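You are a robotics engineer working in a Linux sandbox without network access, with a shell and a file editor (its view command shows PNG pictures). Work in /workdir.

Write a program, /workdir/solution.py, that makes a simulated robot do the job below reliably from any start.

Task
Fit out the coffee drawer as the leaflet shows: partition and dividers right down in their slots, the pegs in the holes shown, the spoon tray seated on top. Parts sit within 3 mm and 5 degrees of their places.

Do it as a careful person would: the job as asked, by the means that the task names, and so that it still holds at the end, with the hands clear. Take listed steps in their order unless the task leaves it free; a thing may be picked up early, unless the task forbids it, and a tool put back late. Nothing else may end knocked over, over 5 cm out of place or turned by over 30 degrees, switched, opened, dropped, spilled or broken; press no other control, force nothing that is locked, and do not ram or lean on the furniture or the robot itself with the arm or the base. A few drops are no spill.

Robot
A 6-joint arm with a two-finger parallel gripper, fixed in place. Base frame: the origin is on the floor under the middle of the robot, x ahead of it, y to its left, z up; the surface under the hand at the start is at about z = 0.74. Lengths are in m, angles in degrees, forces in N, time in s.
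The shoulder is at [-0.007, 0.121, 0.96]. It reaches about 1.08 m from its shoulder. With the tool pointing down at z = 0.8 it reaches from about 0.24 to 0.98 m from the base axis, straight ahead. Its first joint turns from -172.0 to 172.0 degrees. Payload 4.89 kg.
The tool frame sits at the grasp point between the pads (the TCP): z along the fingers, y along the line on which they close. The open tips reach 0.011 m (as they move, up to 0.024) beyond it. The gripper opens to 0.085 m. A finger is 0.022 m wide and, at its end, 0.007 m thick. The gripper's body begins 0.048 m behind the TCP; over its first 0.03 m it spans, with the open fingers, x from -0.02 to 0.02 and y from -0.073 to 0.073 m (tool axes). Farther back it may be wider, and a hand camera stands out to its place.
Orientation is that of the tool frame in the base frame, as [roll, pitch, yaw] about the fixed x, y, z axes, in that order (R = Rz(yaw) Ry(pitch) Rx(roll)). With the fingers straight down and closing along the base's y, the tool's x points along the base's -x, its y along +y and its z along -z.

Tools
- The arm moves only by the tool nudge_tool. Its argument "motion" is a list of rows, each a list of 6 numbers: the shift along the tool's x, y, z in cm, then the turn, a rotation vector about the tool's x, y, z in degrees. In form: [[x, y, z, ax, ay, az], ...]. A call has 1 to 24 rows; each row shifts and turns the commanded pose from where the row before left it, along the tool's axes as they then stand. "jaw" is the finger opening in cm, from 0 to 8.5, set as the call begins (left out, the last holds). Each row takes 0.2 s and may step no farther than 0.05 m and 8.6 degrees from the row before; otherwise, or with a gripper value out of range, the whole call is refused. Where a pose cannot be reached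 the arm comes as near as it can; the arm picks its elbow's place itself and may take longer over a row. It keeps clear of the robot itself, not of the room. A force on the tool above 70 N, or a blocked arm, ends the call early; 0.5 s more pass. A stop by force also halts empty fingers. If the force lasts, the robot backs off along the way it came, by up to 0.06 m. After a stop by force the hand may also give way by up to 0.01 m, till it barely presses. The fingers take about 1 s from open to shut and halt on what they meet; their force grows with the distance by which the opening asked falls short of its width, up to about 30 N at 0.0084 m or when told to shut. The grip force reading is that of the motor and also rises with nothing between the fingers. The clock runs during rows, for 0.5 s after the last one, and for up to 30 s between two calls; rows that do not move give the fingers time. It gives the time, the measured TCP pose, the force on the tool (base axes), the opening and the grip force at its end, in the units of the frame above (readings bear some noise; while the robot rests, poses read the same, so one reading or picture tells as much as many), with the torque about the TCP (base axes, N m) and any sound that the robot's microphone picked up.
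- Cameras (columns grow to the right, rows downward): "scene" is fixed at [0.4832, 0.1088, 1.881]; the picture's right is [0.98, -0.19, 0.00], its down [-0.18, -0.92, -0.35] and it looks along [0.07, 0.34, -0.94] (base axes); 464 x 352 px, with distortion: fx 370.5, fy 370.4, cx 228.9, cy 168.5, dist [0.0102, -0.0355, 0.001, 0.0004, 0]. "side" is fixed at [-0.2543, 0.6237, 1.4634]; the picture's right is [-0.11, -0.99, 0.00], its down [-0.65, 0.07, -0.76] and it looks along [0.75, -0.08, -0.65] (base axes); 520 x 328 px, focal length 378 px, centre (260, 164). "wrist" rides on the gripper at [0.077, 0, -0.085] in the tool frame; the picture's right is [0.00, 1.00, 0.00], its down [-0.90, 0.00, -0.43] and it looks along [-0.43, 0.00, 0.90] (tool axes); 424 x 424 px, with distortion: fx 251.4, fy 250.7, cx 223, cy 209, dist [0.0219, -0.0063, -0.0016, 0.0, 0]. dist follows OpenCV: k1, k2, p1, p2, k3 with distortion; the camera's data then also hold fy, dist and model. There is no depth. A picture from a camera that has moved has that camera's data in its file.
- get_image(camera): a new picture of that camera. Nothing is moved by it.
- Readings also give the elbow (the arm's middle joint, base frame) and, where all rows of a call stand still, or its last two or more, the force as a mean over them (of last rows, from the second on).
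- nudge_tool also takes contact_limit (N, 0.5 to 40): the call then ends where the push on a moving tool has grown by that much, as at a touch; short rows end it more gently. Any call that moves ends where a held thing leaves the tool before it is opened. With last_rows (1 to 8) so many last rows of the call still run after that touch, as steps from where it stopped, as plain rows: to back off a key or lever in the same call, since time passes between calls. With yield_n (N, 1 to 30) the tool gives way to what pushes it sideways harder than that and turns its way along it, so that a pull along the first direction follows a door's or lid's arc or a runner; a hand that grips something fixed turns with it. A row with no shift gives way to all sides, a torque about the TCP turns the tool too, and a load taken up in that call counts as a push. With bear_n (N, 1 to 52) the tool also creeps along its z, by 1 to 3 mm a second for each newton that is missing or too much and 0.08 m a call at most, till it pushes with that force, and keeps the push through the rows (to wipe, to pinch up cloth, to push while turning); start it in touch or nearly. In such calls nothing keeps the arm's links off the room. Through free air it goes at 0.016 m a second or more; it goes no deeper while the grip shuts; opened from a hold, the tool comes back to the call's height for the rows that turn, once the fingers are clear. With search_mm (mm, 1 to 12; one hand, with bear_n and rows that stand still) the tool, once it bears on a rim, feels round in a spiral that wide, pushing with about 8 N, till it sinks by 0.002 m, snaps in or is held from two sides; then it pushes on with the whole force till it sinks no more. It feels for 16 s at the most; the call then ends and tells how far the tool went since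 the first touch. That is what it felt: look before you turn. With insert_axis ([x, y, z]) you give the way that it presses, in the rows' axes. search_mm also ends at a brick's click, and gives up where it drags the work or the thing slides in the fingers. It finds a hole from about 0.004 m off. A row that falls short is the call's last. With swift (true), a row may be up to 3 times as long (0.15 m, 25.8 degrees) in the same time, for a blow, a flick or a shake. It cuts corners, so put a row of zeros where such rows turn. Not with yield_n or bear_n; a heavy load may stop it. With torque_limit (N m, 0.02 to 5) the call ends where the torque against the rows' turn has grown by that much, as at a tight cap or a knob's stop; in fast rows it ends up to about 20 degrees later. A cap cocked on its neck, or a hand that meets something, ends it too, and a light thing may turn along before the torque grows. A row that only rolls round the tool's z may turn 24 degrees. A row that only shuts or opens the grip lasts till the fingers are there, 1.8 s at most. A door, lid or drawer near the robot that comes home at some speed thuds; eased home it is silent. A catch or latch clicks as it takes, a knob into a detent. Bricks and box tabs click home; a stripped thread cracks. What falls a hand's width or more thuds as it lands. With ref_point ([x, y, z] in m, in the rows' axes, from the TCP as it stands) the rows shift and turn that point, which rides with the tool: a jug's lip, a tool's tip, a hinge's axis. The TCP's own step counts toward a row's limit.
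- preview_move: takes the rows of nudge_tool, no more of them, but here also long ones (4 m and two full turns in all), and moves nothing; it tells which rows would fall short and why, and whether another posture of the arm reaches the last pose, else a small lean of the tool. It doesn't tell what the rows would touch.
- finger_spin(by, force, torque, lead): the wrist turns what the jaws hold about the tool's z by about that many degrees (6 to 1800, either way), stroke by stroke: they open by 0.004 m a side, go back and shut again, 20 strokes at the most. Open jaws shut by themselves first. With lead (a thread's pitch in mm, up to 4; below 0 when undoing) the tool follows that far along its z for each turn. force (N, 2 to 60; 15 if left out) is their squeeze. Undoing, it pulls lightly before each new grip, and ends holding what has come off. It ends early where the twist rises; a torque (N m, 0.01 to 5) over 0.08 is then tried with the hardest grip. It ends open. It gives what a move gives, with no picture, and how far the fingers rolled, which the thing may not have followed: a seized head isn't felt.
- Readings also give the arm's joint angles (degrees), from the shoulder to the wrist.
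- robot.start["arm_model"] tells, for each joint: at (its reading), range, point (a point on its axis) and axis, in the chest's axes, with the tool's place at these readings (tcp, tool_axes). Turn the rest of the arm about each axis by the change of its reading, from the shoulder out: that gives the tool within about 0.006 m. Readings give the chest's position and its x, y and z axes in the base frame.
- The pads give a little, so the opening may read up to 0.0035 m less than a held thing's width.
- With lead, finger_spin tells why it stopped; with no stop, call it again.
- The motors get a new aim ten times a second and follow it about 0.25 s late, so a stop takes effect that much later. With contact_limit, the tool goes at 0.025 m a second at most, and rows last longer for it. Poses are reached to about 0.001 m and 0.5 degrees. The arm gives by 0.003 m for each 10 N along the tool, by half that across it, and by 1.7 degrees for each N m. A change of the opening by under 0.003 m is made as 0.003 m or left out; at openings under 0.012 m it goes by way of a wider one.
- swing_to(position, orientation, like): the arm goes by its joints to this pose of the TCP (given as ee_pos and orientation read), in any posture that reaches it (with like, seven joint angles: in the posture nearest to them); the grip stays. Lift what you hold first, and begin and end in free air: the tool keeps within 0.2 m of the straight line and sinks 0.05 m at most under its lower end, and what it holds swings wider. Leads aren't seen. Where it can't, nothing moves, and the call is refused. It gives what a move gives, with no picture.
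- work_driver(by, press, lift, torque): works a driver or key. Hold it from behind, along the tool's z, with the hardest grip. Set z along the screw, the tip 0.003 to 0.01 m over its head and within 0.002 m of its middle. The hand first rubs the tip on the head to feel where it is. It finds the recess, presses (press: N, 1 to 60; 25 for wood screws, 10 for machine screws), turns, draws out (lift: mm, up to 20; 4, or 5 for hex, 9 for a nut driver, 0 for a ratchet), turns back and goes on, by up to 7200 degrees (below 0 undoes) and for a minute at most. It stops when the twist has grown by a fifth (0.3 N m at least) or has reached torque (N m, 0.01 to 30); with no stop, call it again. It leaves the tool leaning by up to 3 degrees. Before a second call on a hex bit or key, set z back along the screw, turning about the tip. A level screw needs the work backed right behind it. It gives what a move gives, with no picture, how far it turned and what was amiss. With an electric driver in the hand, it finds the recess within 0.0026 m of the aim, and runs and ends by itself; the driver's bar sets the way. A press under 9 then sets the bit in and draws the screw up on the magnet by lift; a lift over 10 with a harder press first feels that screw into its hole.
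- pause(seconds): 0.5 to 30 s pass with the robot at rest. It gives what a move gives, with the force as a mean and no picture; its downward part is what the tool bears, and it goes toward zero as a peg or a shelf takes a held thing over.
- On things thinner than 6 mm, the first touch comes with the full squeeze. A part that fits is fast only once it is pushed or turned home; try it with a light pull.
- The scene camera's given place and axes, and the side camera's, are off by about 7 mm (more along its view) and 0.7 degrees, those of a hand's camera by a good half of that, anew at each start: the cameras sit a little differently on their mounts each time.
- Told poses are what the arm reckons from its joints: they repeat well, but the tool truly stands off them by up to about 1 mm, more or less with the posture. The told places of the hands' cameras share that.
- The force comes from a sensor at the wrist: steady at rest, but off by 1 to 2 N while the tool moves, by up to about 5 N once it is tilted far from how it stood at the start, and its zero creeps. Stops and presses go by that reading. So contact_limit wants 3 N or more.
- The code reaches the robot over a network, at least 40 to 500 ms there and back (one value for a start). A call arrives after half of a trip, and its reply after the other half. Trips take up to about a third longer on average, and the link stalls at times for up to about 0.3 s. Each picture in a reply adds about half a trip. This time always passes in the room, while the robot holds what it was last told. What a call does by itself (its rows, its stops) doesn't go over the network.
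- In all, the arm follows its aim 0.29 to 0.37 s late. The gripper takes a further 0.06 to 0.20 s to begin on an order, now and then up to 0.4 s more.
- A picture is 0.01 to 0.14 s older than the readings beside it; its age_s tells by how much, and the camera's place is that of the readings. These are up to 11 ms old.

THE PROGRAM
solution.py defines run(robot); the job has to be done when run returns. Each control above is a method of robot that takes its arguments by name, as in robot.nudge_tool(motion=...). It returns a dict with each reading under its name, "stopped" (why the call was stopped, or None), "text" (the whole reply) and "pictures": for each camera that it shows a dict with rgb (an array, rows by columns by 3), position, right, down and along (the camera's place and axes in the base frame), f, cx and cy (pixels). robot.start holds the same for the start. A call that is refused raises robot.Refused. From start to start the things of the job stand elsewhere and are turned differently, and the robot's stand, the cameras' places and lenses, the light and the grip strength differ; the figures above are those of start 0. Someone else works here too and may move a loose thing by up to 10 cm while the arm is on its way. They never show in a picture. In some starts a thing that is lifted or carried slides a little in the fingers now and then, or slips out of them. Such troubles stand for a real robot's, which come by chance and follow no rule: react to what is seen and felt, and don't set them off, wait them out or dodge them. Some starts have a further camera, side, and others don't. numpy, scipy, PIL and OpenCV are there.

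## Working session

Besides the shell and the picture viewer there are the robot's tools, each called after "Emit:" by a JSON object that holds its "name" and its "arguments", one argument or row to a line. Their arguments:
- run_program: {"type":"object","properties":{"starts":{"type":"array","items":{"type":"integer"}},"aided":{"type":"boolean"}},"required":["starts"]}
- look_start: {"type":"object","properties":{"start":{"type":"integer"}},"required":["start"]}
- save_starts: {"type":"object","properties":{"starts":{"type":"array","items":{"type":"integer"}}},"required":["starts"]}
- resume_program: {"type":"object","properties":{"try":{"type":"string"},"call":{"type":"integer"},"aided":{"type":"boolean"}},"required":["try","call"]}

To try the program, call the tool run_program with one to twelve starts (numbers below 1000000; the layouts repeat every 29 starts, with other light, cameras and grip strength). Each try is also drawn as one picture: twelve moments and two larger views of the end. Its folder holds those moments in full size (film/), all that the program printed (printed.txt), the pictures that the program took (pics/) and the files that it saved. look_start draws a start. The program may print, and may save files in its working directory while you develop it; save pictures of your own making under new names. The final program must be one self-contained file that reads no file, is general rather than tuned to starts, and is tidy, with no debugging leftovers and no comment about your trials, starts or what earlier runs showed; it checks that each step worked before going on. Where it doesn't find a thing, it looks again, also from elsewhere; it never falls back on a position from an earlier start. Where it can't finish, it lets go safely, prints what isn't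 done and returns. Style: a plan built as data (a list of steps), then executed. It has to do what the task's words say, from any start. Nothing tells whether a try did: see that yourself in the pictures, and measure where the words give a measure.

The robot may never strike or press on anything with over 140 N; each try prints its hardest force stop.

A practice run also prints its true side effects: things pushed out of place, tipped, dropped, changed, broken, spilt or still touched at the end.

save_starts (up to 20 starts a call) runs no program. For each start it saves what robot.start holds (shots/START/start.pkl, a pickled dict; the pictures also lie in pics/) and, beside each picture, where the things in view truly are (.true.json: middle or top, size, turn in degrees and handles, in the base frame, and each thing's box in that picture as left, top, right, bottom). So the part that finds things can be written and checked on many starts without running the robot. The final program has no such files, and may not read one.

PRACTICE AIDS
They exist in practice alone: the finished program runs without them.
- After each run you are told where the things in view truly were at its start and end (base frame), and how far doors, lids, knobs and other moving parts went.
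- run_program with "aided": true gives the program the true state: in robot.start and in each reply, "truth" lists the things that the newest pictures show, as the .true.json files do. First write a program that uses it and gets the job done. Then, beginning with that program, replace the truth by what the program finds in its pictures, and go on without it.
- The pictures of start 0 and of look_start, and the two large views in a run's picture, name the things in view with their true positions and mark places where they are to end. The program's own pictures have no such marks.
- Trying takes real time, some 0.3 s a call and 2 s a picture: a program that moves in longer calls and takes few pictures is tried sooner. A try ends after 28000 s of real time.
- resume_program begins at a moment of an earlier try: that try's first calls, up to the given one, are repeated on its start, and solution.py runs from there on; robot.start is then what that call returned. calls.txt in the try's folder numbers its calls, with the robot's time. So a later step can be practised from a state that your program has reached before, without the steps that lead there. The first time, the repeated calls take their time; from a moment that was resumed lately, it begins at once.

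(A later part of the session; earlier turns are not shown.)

Emit:
{"name": "run_program", "arguments": {
  "starts": [10,12,13,14,15,16,17,18,19,20,21],
  "aided": true
}}

```text
start 10: the program ran to its end; ended at 989 s after 428 calls; force stops 0; side effects: none; picture: runs/022_start10/film.png
truly, at the start (base frame, m): coffee drawer middle [0.584, 0.493, 0.793], turned -37.0 degrees; drawer partition middle [0.318, 0.602, 0.781], turned 57.0 degrees; long divider middle [0.287, 0.621, 0.771], turned 57.0 degrees; long divider middle [0.257, 0.641, 0.771], turned 57.0 degrees; cross divider middle [0.227, 0.661, 0.771], turned 57.0 degrees; cross divider middle [0.197, 0.68, 0.771], turned 57.0 degrees; cross divider middle [0.167, 0.7, 0.771], turned 57.0 degrees; saucer peg middle [0.658, 0.133, 0.774], turned -23.0 degrees; saucer peg middle [0.8, 0.311, 0.783], turned -35.0 degrees; saucer peg middle [0.831, 0.355, 0.783], turned -35.0 degrees; saucer peg middle [0.918, 0.445, 0.774], turned 22.0 degrees; spoon tray middle [0.836, 0.124, 0.754], turned -124.0 degrees
truly, at the end (base frame, m): coffee drawer middle [0.584, 0.493, 0.793], turned -37.0 degrees; drawer partition middle [0.6, 0.515, 0.787], turned 53.0 degrees; long divider middle [0.549, 0.555, 0.777], turned 53.0 degrees; long divider middle [0.502, 0.59, 0.777], turned 53.0 degrees; cross divider middle [0.525, 0.572, 0.777], turned -37.0 degrees; cross divider middle [0.557, 0.614, 0.777], turned -37.0 degrees; cross divider middle [0.494, 0.531, 0.777], turned -37.0 degrees; saucer peg middle [0.607, 0.451, 0.787], turned -23.0 degrees; saucer peg middle [0.664, 0.527, 0.787], turned -48.0 degrees; saucer peg middle [0.741, 0.469, 0.787], turned -65.0 degrees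; saucer peg middle [0.683, 0.392, 0.787], turned 71.0 degrees; spoon tray middle [0.526, 0.573, 0.808], turned -37.0 degrees; slotted divider holder middle [0.242, 0.651, 0.75], turned -33.0 degrees
The drawer is fitted out.

start 12: the program ran to its end; ended at 481 s after 198 calls; force stops 0; side effects: none; picture: runs/022_start12/film.png
truly, at the start (base frame, m): coffee drawer middle [0.465, -0.568, 0.793], turned -132.0 degrees; drawer partition middle [0.557, -0.288, 0.781], turned -40.0 degrees; long divider middle [0.58, -0.26, 0.771], turned -40.0 degrees; long divider middle [0.604, -0.233, 0.771], turned -40.0 degrees; cross divider middle [0.627, -0.205, 0.771], turned -40.0 degrees; cross divider middle [0.65, -0.178, 0.771], turned -40.0 degrees; cross divider middle [0.673, -0.15, 0.771], turned -40.0 degrees; saucer peg middle [0.311, -0.737, 0.751], turned 85.0 degrees; saucer peg middle [0.247, -0.729, 0.783], turned -146.0 degrees; saucer peg middle [0.277, -0.774, 0.783], turned -146.0 degrees; saucer peg middle [0.466, -0.944, 0.774], turned 174.0 degrees; spoon tray middle [0.259, -1.001, 0.754], turned 31.0 degrees; drilled peg block middle [0.262, -0.752, 0.75], turned -146.0 degrees
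truly, at the end (base frame, m): coffee drawer middle [0.465, -0.568, 0.793], turned -132.0 degrees; drawer partition middle [0.485, -0.586, 0.787], turned -42.0 degrees; long divider middle [0.53, -0.539, 0.777], turned -42.0 degrees; long divider middle [0.569, -0.495, 0.777], turned -42.0 degrees; cross divider middle [0.637, -0.192, 0.775], turned -40.0 degrees; cross divider middle [0.651, -0.176, 0.771], turned -40.0 degrees; cross divider middle [0.673, -0.15, 0.771], turned -40.0 degrees; saucer peg middle [0.311, -0.737, 0.751], turned 85.0 degrees; saucer peg middle [0.247, -0.729, 0.783], turned -146.0 degrees; saucer peg middle [0.277, -0.774, 0.783], turned -146.0 degrees; saucer peg middle [0.466, -0.944, 0.774], turned 174.0 degrees; spoon tray middle [0.259, -1.001, 0.754], turned 31.0 degrees; slotted divider holder middle [0.615, -0.219, 0.75], turned -130.0 degrees
Stopped: a cross divider is not to be found
Not done: middle cross divider, back cross divider, front cross divider, back left peg, back right peg, front left peg, front right peg, spoon tray

start 13: the program ran to its end; ended at 654 s after 320 calls; force stops 0; side effects: none; picture: runs/022_start13/film.png
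truly, at the start (base frame, m): coffee drawer middle [0.575, 0.482, 0.793], turned -40.0 degrees; drawer partition middle [0.293, 0.584, 0.781], turned 44.0 degrees; long divider middle [0.268, 0.61, 0.771], turned 44.0 degrees; long divider middle [0.244, 0.636, 0.771], turned 44.0 degrees; cross divider middle [0.219, 0.662, 0.771], turned 44.0 degrees; cross divider middle [0.194, 0.688, 0.771], turned 44.0 degrees; cross divider middle [0.169, 0.714, 0.771], turned 44.0 degrees; saucer peg middle [0.649, 0.169, 0.774], turned -114.0 degrees; saucer peg middle [0.788, 0.308, 0.783], turned -37.0 degrees; saucer peg middle [0.821, 0.351, 0.783], turned -37.0 degrees; saucer peg middle [0.924, 0.462, 0.774], turned -157.0 degrees; spoon tray middle [0.894, 0.184, 0.754], turned 54.0 degrees
truly, at the end (base frame, m): coffee drawer middle [0.576, 0.482, 0.793], turned -40.0 degrees; drawer partition middle [0.594, 0.503, 0.787], turned 50.0 degrees; long divider middle [0.544, 0.545, 0.777], turned 50.0 degrees; long divider middle [0.499, 0.582, 0.777], turned 50.0 degrees; cross divider middle [0.521, 0.563, 0.777], turned -40.0 degrees; cross divider middle [0.554, 0.603, 0.777], turned -40.0 degrees; cross divider middle [0.488, 0.523, 0.777], turned -40.0 degrees; saucer peg middle [0.732, 0.45, 0.787], turned -144.0 degrees; saucer peg middle [0.658, 0.512, 0.787], turned -52.0 degrees; saucer peg middle [0.597, 0.438, 0.787], turned -52.0 degrees; saucer peg middle [0.67, 0.376, 0.787], turned 127.0 degrees; spoon tray middle [0.521, 0.562, 0.808], turned 140.0 degrees; slotted divider holder middle [0.231, 0.649, 0.75], turned -46.0 degrees
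The drawer is fitted out.

start 14: the program ran to its end; ended at 739 s after 322 calls; force stops 0; side effects: none; picture: runs/022_start14/film.png
truly, at the start (base frame, m): coffee drawer middle [0.637, 0.406, 0.793], turned -38.0 degrees; drawer partition middle [0.453, 0.602, 0.781], turned 34.0 degrees; long divider middle [0.434, 0.632, 0.771], turned 34.0 degrees; long divider middle [0.414, 0.662, 0.771], turned 34.0 degrees; cross divider middle [0.394, 0.692, 0.771], turned 34.0 degrees; cross divider middle [0.374, 0.722, 0.771], turned 34.0 degrees; cross divider middle [0.354, 0.752, 0.771], turned 34.0 degrees; saucer peg middle [0.86, 0.153, 0.774], turned 133.0 degrees; saucer peg middle [0.85, 0.237, 0.783], turned -40.0 degrees; saucer peg middle [0.966, 0.211, 0.774], turned 3.0 degrees; saucer peg middle [0.993, 0.299, 0.774], turned -20.0 degrees; spoon tray middle [0.877, 0.076, 0.754], turned 131.0 degrees
truly, at the end (base frame, m): coffee drawer middle [0.637, 0.405, 0.793], turned -38.0 degrees; drawer partition middle [0.654, 0.427, 0.787], turned 52.0 degrees; long divider middle [0.603, 0.467, 0.777], turned 52.0 degrees; long divider middle [0.556, 0.503, 0.777], turned 52.0 degrees; cross divider middle [0.58, 0.485, 0.777], turned -38.0 degrees; cross divider middle [0.611, 0.526, 0.777], turned -38.0 degrees; cross divider middle [0.548, 0.443, 0.777], turned -38.0 degrees; saucer peg middle [0.718, 0.438, 0.787], turned 134.0 degrees; saucer peg middle [0.794, 0.379, 0.787], turned -70.0 degrees; saucer peg middle [0.735, 0.303, 0.787], turned -54.0 degrees; saucer peg middle [0.659, 0.362, 0.787], turned -83.0 degrees; spoon tray middle [0.58, 0.485, 0.808], turned 143.0 degrees; slotted divider holder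 middle [0.404, 0.677, 0.75], turned -56.0 degrees
The drawer is fitted out.

start 15: the program ran to its end; ended at 403 s after 208 calls; force stops 0; side effects: none; picture: runs/022_start15/film.png
truly, at the start (base frame, m): coffee drawer middle [0.62, 0.458, 0.793], turned -44.0 degrees; drawer partition middle [0.36, 0.608, 0.781], turned 36.0 degrees; long divider middle [0.339, 0.637, 0.771], turned 36.0 degrees; long divider middle [0.317, 0.666, 0.771], turned 36.0 degrees; cross divider middle [0.296, 0.695, 0.771], turned 36.0 degrees; cross divider middle [0.275, 0.724, 0.771], turned 36.0 degrees; cross divider middle [0.253, 0.753, 0.771], turned 36.0 degrees; saucer peg middle [0.638, 0.156, 0.774], turned -63.0 degrees; saucer peg middle [0.824, 0.301, 0.783], turned -43.0 degrees; saucer peg middle [0.86, 0.34, 0.783], turned -43.0 degrees; saucer peg middle [0.931, 0.344, 0.774], turned -7.0 degrees; spoon tray middle [0.984, 0.25, 0.754], turned 120.0 degrees
truly, at the end (base frame, m): coffee drawer middle [0.62, 0.458, 0.793], turned -44.0 degrees; drawer partition middle [0.359, 0.62, 0.781], turned 47.0 degrees; long divider middle [0.329, 0.641, 0.771], turned 46.0 degrees; long divider middle [0.303, 0.666, 0.771], turned 46.0 degrees; cross divider middle [0.277, 0.691, 0.771], turned 46.0 degrees; cross divider middle [0.25, 0.714, 0.771], turned 46.0 degrees; cross divider middle [0.222, 0.737, 0.771], turned 46.0 degrees; saucer peg middle [0.638, 0.156, 0.774], turned -63.0 degrees; saucer peg middle [0.824, 0.301, 0.783], turned -43.0 degrees; saucer peg middle [0.86, 0.34, 0.783], turned -43.0 degrees; saucer peg middle [0.931, 0.344, 0.774], turned -7.0 degrees; spoon tray middle [0.984, 0.25, 0.754], turned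 120.0 degrees
Stopped: no grip reaches the partition
Not done: partition, right long divider, left long divider, middle cross divider, back cross divider, front cross divider, back left peg, back right peg, front left peg, front right peg, spoon tray

start 16: the program ran to its end; ended at 834 s after 360 calls; force stops 0; side effects: none; picture: runs/022_start16/film.png
truly, at the start (base frame, m): coffee drawer middle [0.719, -0.051, 0.793], turned -89.0 degrees; drawer partition middle [0.721, 0.213, 0.781], turned 18.0 degrees; long divider middle [0.71, 0.247, 0.771], turned 18.0 degrees; long divider middle [0.699, 0.281, 0.771], turned 18.0 degrees; cross divider middle [0.688, 0.315, 0.771], turned 18.0 degrees; cross divider middle [0.677, 0.35, 0.771], turned 18.0 degrees; cross divider middle [0.665, 0.384, 0.771], turned 18.0 degrees; saucer peg middle [0.536, -0.308, 0.774], turned -17.0 degrees; saucer peg middle [0.756, -0.328, 0.783], turned -91.0 degrees; saucer peg middle [0.837, -0.39, 0.751], turned -168.0 degrees; saucer peg middle [1.011, -0.315, 0.774], turned -174.0 degrees; spoon tray middle [0.727, -0.506, 0.754], turned -122.0 degrees; slotted divider holder middle [0.693, 0.298, 0.75], turned -72.0 degrees
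truly, at the end (base frame, m): coffee drawer middle [0.72, -0.051, 0.793], turned -89.0 degrees; drawer partition middle [0.748, -0.051, 0.787], turned 1.0 degrees; long divider middle [0.746, 0.014, 0.777], turned 1.0 degrees; long divider middle [0.745, 0.072, 0.777], turned 1.0 degrees; cross divider middle [0.746, 0.043, 0.777], turned -89.0 degrees; cross divider middle [0.798, 0.044, 0.777], turned -89.0 degrees; cross divider middle [0.694, 0.042, 0.777], turned -89.0 degrees; saucer peg middle [0.796, -0.094, 0.787], turned -31.0 degrees; saucer peg middle [0.798, -0.19, 0.787], turned -134.0 degrees; saucer peg middle [0.837, -0.39, 0.751], turned -168.0 degrees; saucer peg middle [0.678, -0.091, 0.775], turned -137.0 degrees; spoon tray middle [0.727, -0.506, 0.754], turned -122.0 degrees; slotted divider holder middle [0.693, 0.298, 0.75], turned -72.0 degrees
Stopped: a peg is not to be found
Not done: front left peg, front right peg, spoon tray

start 17: the program ran to its end; ended at 716 s after 339 calls; force stops 0; side effects: none; picture: runs/022_start17/film.png
truly, at the start (base frame, m): coffee drawer middle [0.513, 0.422, 0.793], turned -37.0 degrees; drawer partition middle [0.227, 0.543, 0.781], turned 21.0 degrees; long divider middle [0.214, 0.577, 0.771], turned 21.0 degrees; long divider middle [0.201, 0.611, 0.771], turned 21.0 degrees; cross divider middle [0.188, 0.644, 0.771], turned 21.0 degrees; cross divider middle [0.175, 0.678, 0.771], turned 21.0 degrees; cross divider middle [0.162, 0.712, 0.771], turned 21.0 degrees; saucer peg middle [0.541, 0.09, 0.774], turned 17.0 degrees; saucer peg middle [0.75, 0.257, 0.783], turned -34.0 degrees; saucer peg middle [0.828, 0.267, 0.751], turned -125.0 degrees; saucer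 peg middle [0.867, 0.374, 0.774], turned -2.0 degrees; spoon tray middle [0.789, 0.119, 0.754], turned 130.0 degrees; drilled peg block middle [0.766, 0.279, 0.75], turned -34.0 degrees
truly, at the end (base frame, m): coffee drawer middle [0.513, 0.423, 0.793], turned -37.0 degrees; drawer partition middle [0.53, 0.445, 0.787], turned 53.0 degrees; long divider middle [0.478, 0.484, 0.777], turned 53.0 degrees; long divider middle [0.431, 0.52, 0.777], turned 53.0 degrees; cross divider middle [0.455, 0.502, 0.777], turned -37.0 degrees; cross divider middle [0.486, 0.543, 0.777], turned -37.0 degrees; cross divider middle [0.424, 0.46, 0.777], turned -37.0 degrees; saucer peg middle [0.671, 0.399, 0.787], turned 3.0 degrees; saucer peg middle [0.536, 0.38, 0.787], turned -49.0 degrees; saucer peg middle [0.612, 0.322, 0.787], turned 111.0 degrees; saucer peg middle [0.594, 0.456, 0.787], turned -17.0 degrees; spoon tray middle [0.454, 0.503, 0.808], turned 143.0 degrees; slotted divider holder middle [0.195, 0.627, 0.75], turned -69.0 degrees; leaflet middle [0.681, 0.645, 0.949], turned -37.0 degrees
The drawer is fitted out.

start 18: the program ran to its end; ended at 669 s after 324 calls; force stops 0; side effects: none; picture: runs/022_start18/film.png
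truly, at the start (base frame, m): coffee drawer middle [0.564, 0.478, 0.793], turned -39.0 degrees; drawer partition middle [0.395, 0.698, 0.781], turned 58.0 degrees; long divider middle [0.364, 0.717, 0.771], turned 58.0 degrees; long divider middle [0.334, 0.736, 0.771], turned 58.0 degrees; cross divider middle [0.303, 0.755, 0.771], turned 58.0 degrees; cross divider middle [0.272, 0.774, 0.771], turned 58.0 degrees; cross divider middle [0.242, 0.793, 0.771], turned 58.0 degrees; saucer peg middle [0.743, 0.273, 0.774], turned 7.0 degrees; saucer peg middle [0.859, 0.377, 0.783], turned -40.0 degrees; saucer peg middle [0.893, 0.419, 0.783], turned -40.0 degrees; saucer peg middle [0.911, 0.365, 0.774], turned 128.0 degrees; spoon tray middle [0.93, 0.203, 0.754], turned -87.0 degrees; slotted divider holder middle [0.318, 0.745, 0.75], turned -32.0 degrees
truly, at the end (base frame, m): coffee drawer middle [0.563, 0.478, 0.793], turned -39.0 degrees; drawer partition middle [0.581, 0.5, 0.787], turned 51.0 degrees; long divider middle [0.531, 0.541, 0.777], turned 51.0 degrees; long divider middle [0.485, 0.578, 0.777], turned 51.0 degrees; cross divider middle [0.508, 0.559, 0.777], turned -39.0 degrees; cross divider middle [0.541, 0.599, 0.777], turned -39.0 degrees; cross divider middle [0.476, 0.519, 0.777], turned -39.0 degrees; saucer peg middle [0.646, 0.509, 0.787], turned -8.0 degrees; saucer peg middle [0.72, 0.448, 0.787], turned -69.0 degrees; saucer peg middle [0.585, 0.435, 0.787], turned -116.0 degrees; saucer peg middle [0.659, 0.374, 0.787], turned 66.0 degrees; spoon tray middle [0.509, 0.56, 0.808], turned -39.0 degrees
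The drawer is fitted out.

start 19: the program ran to its end; ended at 796 s after 337 calls; force stops 0; side effects: none; picture: runs/022_start19/film.png
truly, at the start (base frame, m): coffee drawer middle [0.557, 0.469, 0.793], turned -47.0 degrees; drawer partition middle [0.317, 0.605, 0.781], turned 54.0 degrees; long divider middle [0.288, 0.626, 0.771], turned 54.0 degrees; long divider middle [0.258, 0.647, 0.771], turned 54.0 degrees; cross divider middle [0.229, 0.668, 0.771], turned 54.0 degrees; cross divider middle [0.2, 0.689, 0.771], turned 54.0 degrees; cross divider middle [0.171, 0.71, 0.771], turned 54.0 degrees; saucer peg middle [0.766, 0.16, 0.774], turned -137.0 degrees; saucer peg middle [0.766, 0.295, 0.783], turned -37.0 degrees; saucer peg middle [0.84, 0.319, 0.774], turned -25.0 degrees; saucer peg middle [0.913, 0.508, 0.774], turned 173.0 degrees; spoon tray middle [0.948, 0.255, 0.754], turned 87.0 degrees
truly, at the end (base frame, m): coffee drawer middle [0.557, 0.468, 0.793], turned -47.0 degrees; drawer partition middle [0.578, 0.488, 0.787], turned 43.0 degrees; long divider middle [0.533, 0.535, 0.777], turned 43.0 degrees; long divider middle [0.493, 0.577, 0.777], turned 43.0 degrees; cross divider middle [0.513, 0.556, 0.777], turned -47.0 degrees; cross divider middle [0.551, 0.591, 0.777], turned -47.0 degrees; cross divider middle [0.475, 0.521, 0.777], turned -46.0 degrees; saucer peg middle [0.643, 0.488, 0.787], turned -152.0 degrees; saucer peg middle [0.708, 0.418, 0.787], turned -90.0 degrees; saucer peg middle [0.572, 0.422, 0.787], turned -55.0 degrees; saucer peg middle [0.638, 0.352, 0.787], turned -14.0 degrees; spoon tray middle [0.514, 0.557, 0.808], turned 133.0 degrees; slotted divider holder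 middle [0.244, 0.658, 0.75], turned -36.0 degrees
The drawer is fitted out.

start 20: the program ran to its end; ended at 817 s after 357 calls; force stops 0; side effects: none; picture: runs/022_start20/film.png
truly, at the start (base frame, m): coffee drawer middle [0.513, 0.427, 0.793], turned -40.0 degrees; drawer partition middle [0.203, 0.495, 0.781], turned 33.0 degrees; long divider middle [0.183, 0.525, 0.771], turned 33.0 degrees; long divider middle [0.164, 0.555, 0.771], turned 33.0 degrees; cross divider middle [0.144, 0.586, 0.771], turned 33.0 degrees; cross divider middle [0.125, 0.616, 0.771], turned 33.0 degrees; cross divider middle [0.105, 0.646, 0.771], turned 33.0 degrees; saucer peg middle [0.655, 0.109, 0.774], turned 120.0 degrees; saucer peg middle [0.789, 0.201, 0.774], turned 70.0 degrees; saucer peg middle [0.75, 0.281, 0.783], turned -37.0 degrees; saucer peg middle [0.816, 0.247, 0.774], turned -138.0 degrees; spoon tray middle [0.795, 0.041, 0.754], turned -74.0 degrees; drilled peg block middle [0.734, 0.259, 0.75], turned -37.0 degrees; leaflet middle [0.681, 0.646, 0.949], turned -37.0 degrees
truly, at the end (base frame, m): coffee drawer middle [0.512, 0.426, 0.793], turned -40.0 degrees; drawer partition middle [0.53, 0.447, 0.787], turned 50.0 degrees; long divider middle [0.481, 0.49, 0.777], turned 50.0 degrees; long divider middle [0.436, 0.528, 0.777], turned 50.0 degrees; cross divider middle [0.459, 0.509, 0.777], turned -40.0 degrees; cross divider middle [0.492, 0.549, 0.777], turned -40.0 degrees; cross divider middle [0.425, 0.47, 0.777], turned -40.0 degrees; saucer peg middle [0.605, 0.32, 0.787], turned 104.0 degrees; saucer peg middle [0.532, 0.382, 0.787], turned 53.0 degrees; saucer peg middle [0.667, 0.393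, 0.787], turned -55.0 degrees; saucer peg middle [0.594, 0.455, 0.787], turned -158.0 degrees; spoon tray middle [0.46, 0.51, 0.808], turned -40.0 degrees; drilled peg block middle [0.734, 0.259, 0.75], turned -37.0 degrees
The drawer is fitted out.

start 21: the program ran to its end; ended at 796 s after 330 calls; force stops 0; side effects: none; picture: runs/022_start21/film.png
truly, at the start (base frame, m): coffee drawer middle [0.548, 0.387, 0.793], turned -37.0 degrees; drawer partition middle [0.308, 0.561, 0.781], turned 80.0 degrees; long divider middle [0.272, 0.567, 0.771], turned 80.0 degrees; long divider middle [0.237, 0.573, 0.771], turned 80.0 degrees; cross divider middle [0.202, 0.58, 0.771], turned 80.0 degrees; cross divider middle [0.166, 0.586, 0.771], turned 80.0 degrees; cross divider middle [0.131, 0.592, 0.771], turned 80.0 degrees; saucer peg middle [0.651, 0.036, 0.774], turned -100.0 degrees; saucer peg middle [0.767, 0.167, 0.783], turned -48.0 degrees; saucer peg middle [0.808, 0.202, 0.783], turned -48.0 degrees; saucer peg middle [0.759, 0.244, 0.774], turned 136.0 degrees; spoon tray middle [0.858, 0.111, 0.754], turned 136.0 degrees; slotted divider holder middle [0.219, 0.577, 0.75], turned -10.0 degrees
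truly, at the end (base frame, m): coffee drawer middle [0.548, 0.387, 0.793], turned -37.0 degrees; drawer partition middle [0.565, 0.409, 0.787], turned 53.0 degrees; long divider middle [0.513, 0.448, 0.777], turned 53.0 degrees; long divider middle [0.466, 0.483, 0.777], turned 53.0 degrees; cross divider middle [0.49, 0.466, 0.777], turned -37.0 degrees; cross divider middle [0.521, 0.507, 0.777], turned -37.0 degrees; cross divider middle [0.458, 0.424, 0.777], turned -37.0 degrees; saucer peg middle [0.706, 0.363, 0.787], turned -115.0 degrees; saucer peg middle [0.571, 0.344, 0.787], turned -48.0 degrees; saucer peg middle [0.648, 0.286, 0.787], turned -63.0 degrees; saucer peg middle [0.629, 0.421, 0.787], turned 117.0 degrees; spoon tray middle [0.489, 0.466, 0.808], turned 143.0 degrees; slotted divider holder middle [0.219, 0.577, 0.75], turned -10.0 degrees; leaflet middle [0.716, 0.61, 0.949], turned -37.0 degrees
The drawer is fitted out.
```

```bash
cd /workdir; N=30 python3 sm.py runs/022*
```

```text
== runs/022_start10 428 calls; The drawer is fitted out.
   #175 cross divider  0.018 False 23.0 [0.1,-0.7,0.4] [0.04,-0.06,-0.07]
   #244 peg [0,0] 8.0
   #245 STOP stopped in row 2: it sank and bears again, or is held f
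   #245 SEARCH [1.7,-2.1,0.9] [-0.9,-0.6,0.23] stopped in row 2: it sank and bears again,or is held from two sides; th
   #302 SLID inhand [-2.8,0.6,1.7] [0.01,-6.36,-0.14] 0.98 98
   #305 peg [0,0] 11.
   #306 STOP stopped in row 2: it sank and bears again, or is held f
   #306 SEARCH [-5.2,0.1,-2.5] [-0.22,-0.26,-0.07] stopped in row 2: it sank and bears again,or is held from two sides
   #315 NOT SEATED verify front right peg [5.6,0.4,1.1] [0.91,0.33,0.0] 0.3745 91
   #322 NOT SEATED verify front right peg [5.5,0.5,2.2] [0.54,0.62,0.0] 0.4139 101
   #351 TROUBLE front right peg the peg is not where it was
   #359 NOT SEATED verify front right peg [7.4,0.6,-2.0] [0.39,0.58,0.0] 0.5 119
   #393 SLID inhand [-2.4,0.5,15.3] [-0.0,3.65,0.01] 0.9455 52
   #396 peg [0,0] 7.6
   #397 STOP stopped in row 2: it sank and bears again, or is held f
   #397 SEARCH [-4.3,-0.3,-0.2] [0.07,-0.66,-0.37] stopped in row 2: it sank and bears again,or is held from two sides
== runs/022_start12 198 calls; Stopped: a cross divider is not to be found | Not done: middle cross divider, back cross divider, front cross divider, back left peg, back right peg, front left peg, front right peg, spoon tray
   #70 STOP stopped in row 3: the held thing left the tool; the com
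   #70 TROUBLE right long divider stopped in row 3: the held thing left the tool; the commanded pose is now the measu
   #71 LOST long divider [-398.2,-146.4,801.1] [-0.08,-0.08,91.75]
   #98 long divider [0,0] 4.0
   #101 long divider level z 3.2
   #114 long divider [0,0] 3.4
   #123 RELOCATE [0.1,0.1,0.0] [0.0,0.0,-0.03] 0.9994 1555
   #125 long divider level z 2.3
   #183 STOP stopped in row 8: the held thing left the tool; the com
   #183 TROUBLE middle cross divider stopped in row 8: the held thing left the tool; the commanded pose is now the mea
   #184 LOST cross divider [-435.3,-146.0,885.2] [0.06,-0.24,80.37]
   #197 Stopped: a cross divider is not to be found
== runs/022_start13 320 calls; The drawer is fitted out.
   #78 long divider  0.067 False 67.1 [1.8,1.0,-1.9] [-0.04,0.05,-0.06]
== runs/022_start14 322 calls; The drawer is fitted out.
   #247 peg [0,0] 8.4
   #248 STOP stopped in row 2: it sank and bears again, or is held f
   #248 SEARCH [0.9,-2.2,0.6] [-0.9,-0.5,-0.49] stopped in row 2: it sank and bears again,or is held from two sides; t
   #265 SLID inhand [0.4,0.2,-0.9] [-0.0,-5.87,0.0] 0.913 84
   #268 peg [0,0] 8.
   #269 STOP stopped in row 2: it sank and bears again, or is held f
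   #269 SEARCH [-4.7,-1.2,1.2] [-0.2,-0.87,0.02] stopped in row 2: it sank and bears again,or is held from two sides; 
   #286 SLID inhand [-0.7,-0.0,-0.5] [0.0,-6.94,0.03] 0.8537 70
   #289 peg [0,0] 9.3
   #290 STOP stopped in row 2: it sank and bears again, or is held f
   #290 SEARCH [-4.0,-1.9,0.3] [-0.76,0.16,0.6] stopped in row 2: it sank and bears again,or is held from two sides; t
== runs/022_start15 208 calls;  | Not done: partition, right long divider, left long divider, middle cross divider, back cross divider, front cross divider, back left peg, back right peg, front left peg, front right peg, spoon tray
   #42 TROUBLE partition the partition is not where it was
   #57 partition level z 11.8
   #91 partition  0.03 False 36.8 [0.5,-0.6,-1.6] [-0.06,-0.07,0.02]
   #100 RELOCATE [-1.8,0.5,0.0] [0.0,0.0,0.12] 0.5958 930
   #102 partition level z 8.8
   #115 partition [0,0] 28.1
   #116 PUT BACK
   #129 partition level z 9.7
   #147 partition level z -2.7
   #161 partition  0.054 False 57.3 [-6.1,-0.1,-4.1] [-0.03,-0.02,0.01]
   #163 partition  0.03 False 49.5 [2.1,-0.8,-0.2] [-0.07,0.06,0.05]
   #164 partition  0.03 False 45.4 [5.0,-0.7,-1.7] [-0.12,0.1,0.0]
   #165 partition  0.03 False 45.1 [5.1,-0.8,-2.1] [-0.12,0.08,0.02]
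   #166 partition  0.03 False 44.9 [5.2,-0.7,-2.0] [-0.12,0.03,0.01]
   #175 RELOCATE [0.1,0.3,0.0] [0.0,0.0,0.0] 0.6909 1073
   #195 partition  0.03 False 46.9 [-0.5,-0.1,-1.4] [-0.03,0.06,0.01]
   #196 PUT BACK
   #204 TROUBLE partition the partition has moved out of reach
   #205 restage
   #207 Stopped: no grip reaches the partition
== runs/022_start16 360 calls; Stopped: a peg is not to be found | Not done: front left peg, front right peg, spoon tray
   #129 cross divider level z 2.6
   #207 cross divider [0,0] 6.2
   #210 cross divider level z 6.0
   #282 SLID inhand [2.7,-0.5,-5.8] [0.0,-7.37,-0.0] 0.7647 13
   #285 peg [0,0] 3.4
   #286 SEARCH [-4.3,7.2,-1.5] [0.17,0.63,0.65] None
   #289 SLID inhand [3.8,0.6,-1.7] [0.0,-1.99,0.04] 0.8235 28
   #300 NOT SEATED verify front left peg [0.0,0.0,0.0] [0.0,0.0,0.0] 0.0 0
   #307 NOT SEATED verify front left peg [0.0,0.0,0.0] [0.0,0.0,0.0] 0.0 0
   #359 Stopped: a peg is not to be found
== runs/022_start17 339 calls; The drawer is fitted out.
   #245 peg [0,0] 
   #246 STOP stopped in row 2: it sank and bears again, or is held f
   #246 SEARCH [0.2,0.4,0.5] [0.2,-0.4,0.13] stopped in row 2: it sank and bears again,or is held from two sides; the 
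   #275 restage
   #288 SLID inhand [-3.4,-0.8,-5.1] [-0.0,-2.34,-0.04] 0.871 54
   #303 SLID inhand [-0.6,-0.7,-3.0] [0.0,-0.58,0.02] 0.8148 44
   #306 peg [0,0] 3.4
   #307 STOP stopped in row 2: it sank and bears again, or is held f
   #307 SEARCH [-2.5,1.2,4.7] [-0.29,-0.57,0.92] stopped in row 2: it sank and bears again,or is held from two sides; 
   #329 spoon tray [0,0] 
   #330 STOP stopped in row 2: it sank and bears again, or is held f
   #330 SEARCH [-2.2,2.5,-0.0] [0.2,0.1,0.12] stopped in row 2: it sank and bears again,or is held from two sides; the
== runs/022_start18 324 calls; The drawer is fitted out.
   #231 peg [0,0] 10.6
   #232 STOP stopped in row 2: it sank and bears again, or is held f
   #232 SEARCH [0.2,0.4,0.4] [0.2,0.1,-0.01] stopped in row 2: it sank and bears again,or is held from two sides; the 
   #252 peg [0,0] 
   #253 STOP stopped in row 2: it sank and bears again, or is held f
   #253 SEARCH [1.7,-2.0,0.7] [-1.1,-0.6,-0.41] stopped in row 2: it sank and bears again,or is held from two sides; t
   #273 STOP stopped in row 3: the held thing left the tool; the com
   #273 TROUBLE front left peg stopped in row 3: the held thing left the tool; the commanded pose is now the measured 
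   #274 LOST peg [-48.0,-47.7,851.0] [0.0,-0.1,0.01]
   #289 SLID inhand [-0.4,0.4,-4.8] [0.0,-0.97,-0.04] 1.0 78
== runs/022_start19 337 calls; The drawer is fitted out.
   #144 cross divider  0.018 False 23.1 [0.5,-0.1,0.1] [-0.01,-0.09,0.01]
   #263 peg [0,0] 8.1
   #264 SEARCH [1.4,0.6,2.2] [-0.0,-0.0,0.03] None
   #303 SLID inhand [-0.7,-0.1,-6.5] [-0.0,-0.97,0.02] 0.9434 50
== runs/022_start20 357 calls; The drawer is fitted out.
   #213 cross divider  0.018 False 23.0 [0.3,-0.3,0.4] [-0.02,0.07,-0.02]
   #252 peg [0,0] 8.5
   #253 SEARCH [1.4,0.4,3.0] [0.0,0.2,-1.67] None
   #273 peg [0,0] 8.1
   #274 SEARCH [4.0,-0.3,3.6] [-0.0,-0.3,0.23] None
   #294 peg [0,0] 8.0
   #295 STOP stopped in row 2: it sank and bears again, or is held f
   #295 SEARCH [1.2,-2.2,1.5] [-1.01,-0.19,-1.08] stopped in row 2: it sank and bears again,or is held from two sides;
   #315 peg [0,0] 9.9
   #316 STOP stopped in row 2: it sank and bears again, or is held f
   #316 SEARCH [-0.4,-0.7,0.7] [0.5,0.3,-0.07] stopped in row 2: it sank and bears again,or is held from two sides; th
   #356 RELOCATE [0.0,-1.4,0.0] [0.0,0.0,-0.08] 0.8038 1618
== runs/022_start21 330 calls; The drawer is fitted out.
   #235 peg [0,0] 8.3
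   #236 STOP stopped in row 2: it sank and bears again, or is held f
   #236 SEARCH [3.2,-1.9,0.6] [-1.11,-0.69,-1.06] stopped in row 2: it sank and bears again,or is held from two sides;
   #276 peg [0,0] 
   #277 STOP stopped in row 2: it sank and bears again, or is held f
   #277 SEARCH [-0.3,-0.7,0.3] [-0.1,0.1,0.34] stopped in row 2: it sank and bears again,or is held from two sides; th
   #297 peg [0,0] 9.3
   #298 STOP stopped in row 2: it sank and bears again, or is held f
   #298 SEARCH [1.3,-0.5,0.6] [-0.1,-0.5,0.24] stopped in row 2: it sank and bears again,or is held from two sides; th
```

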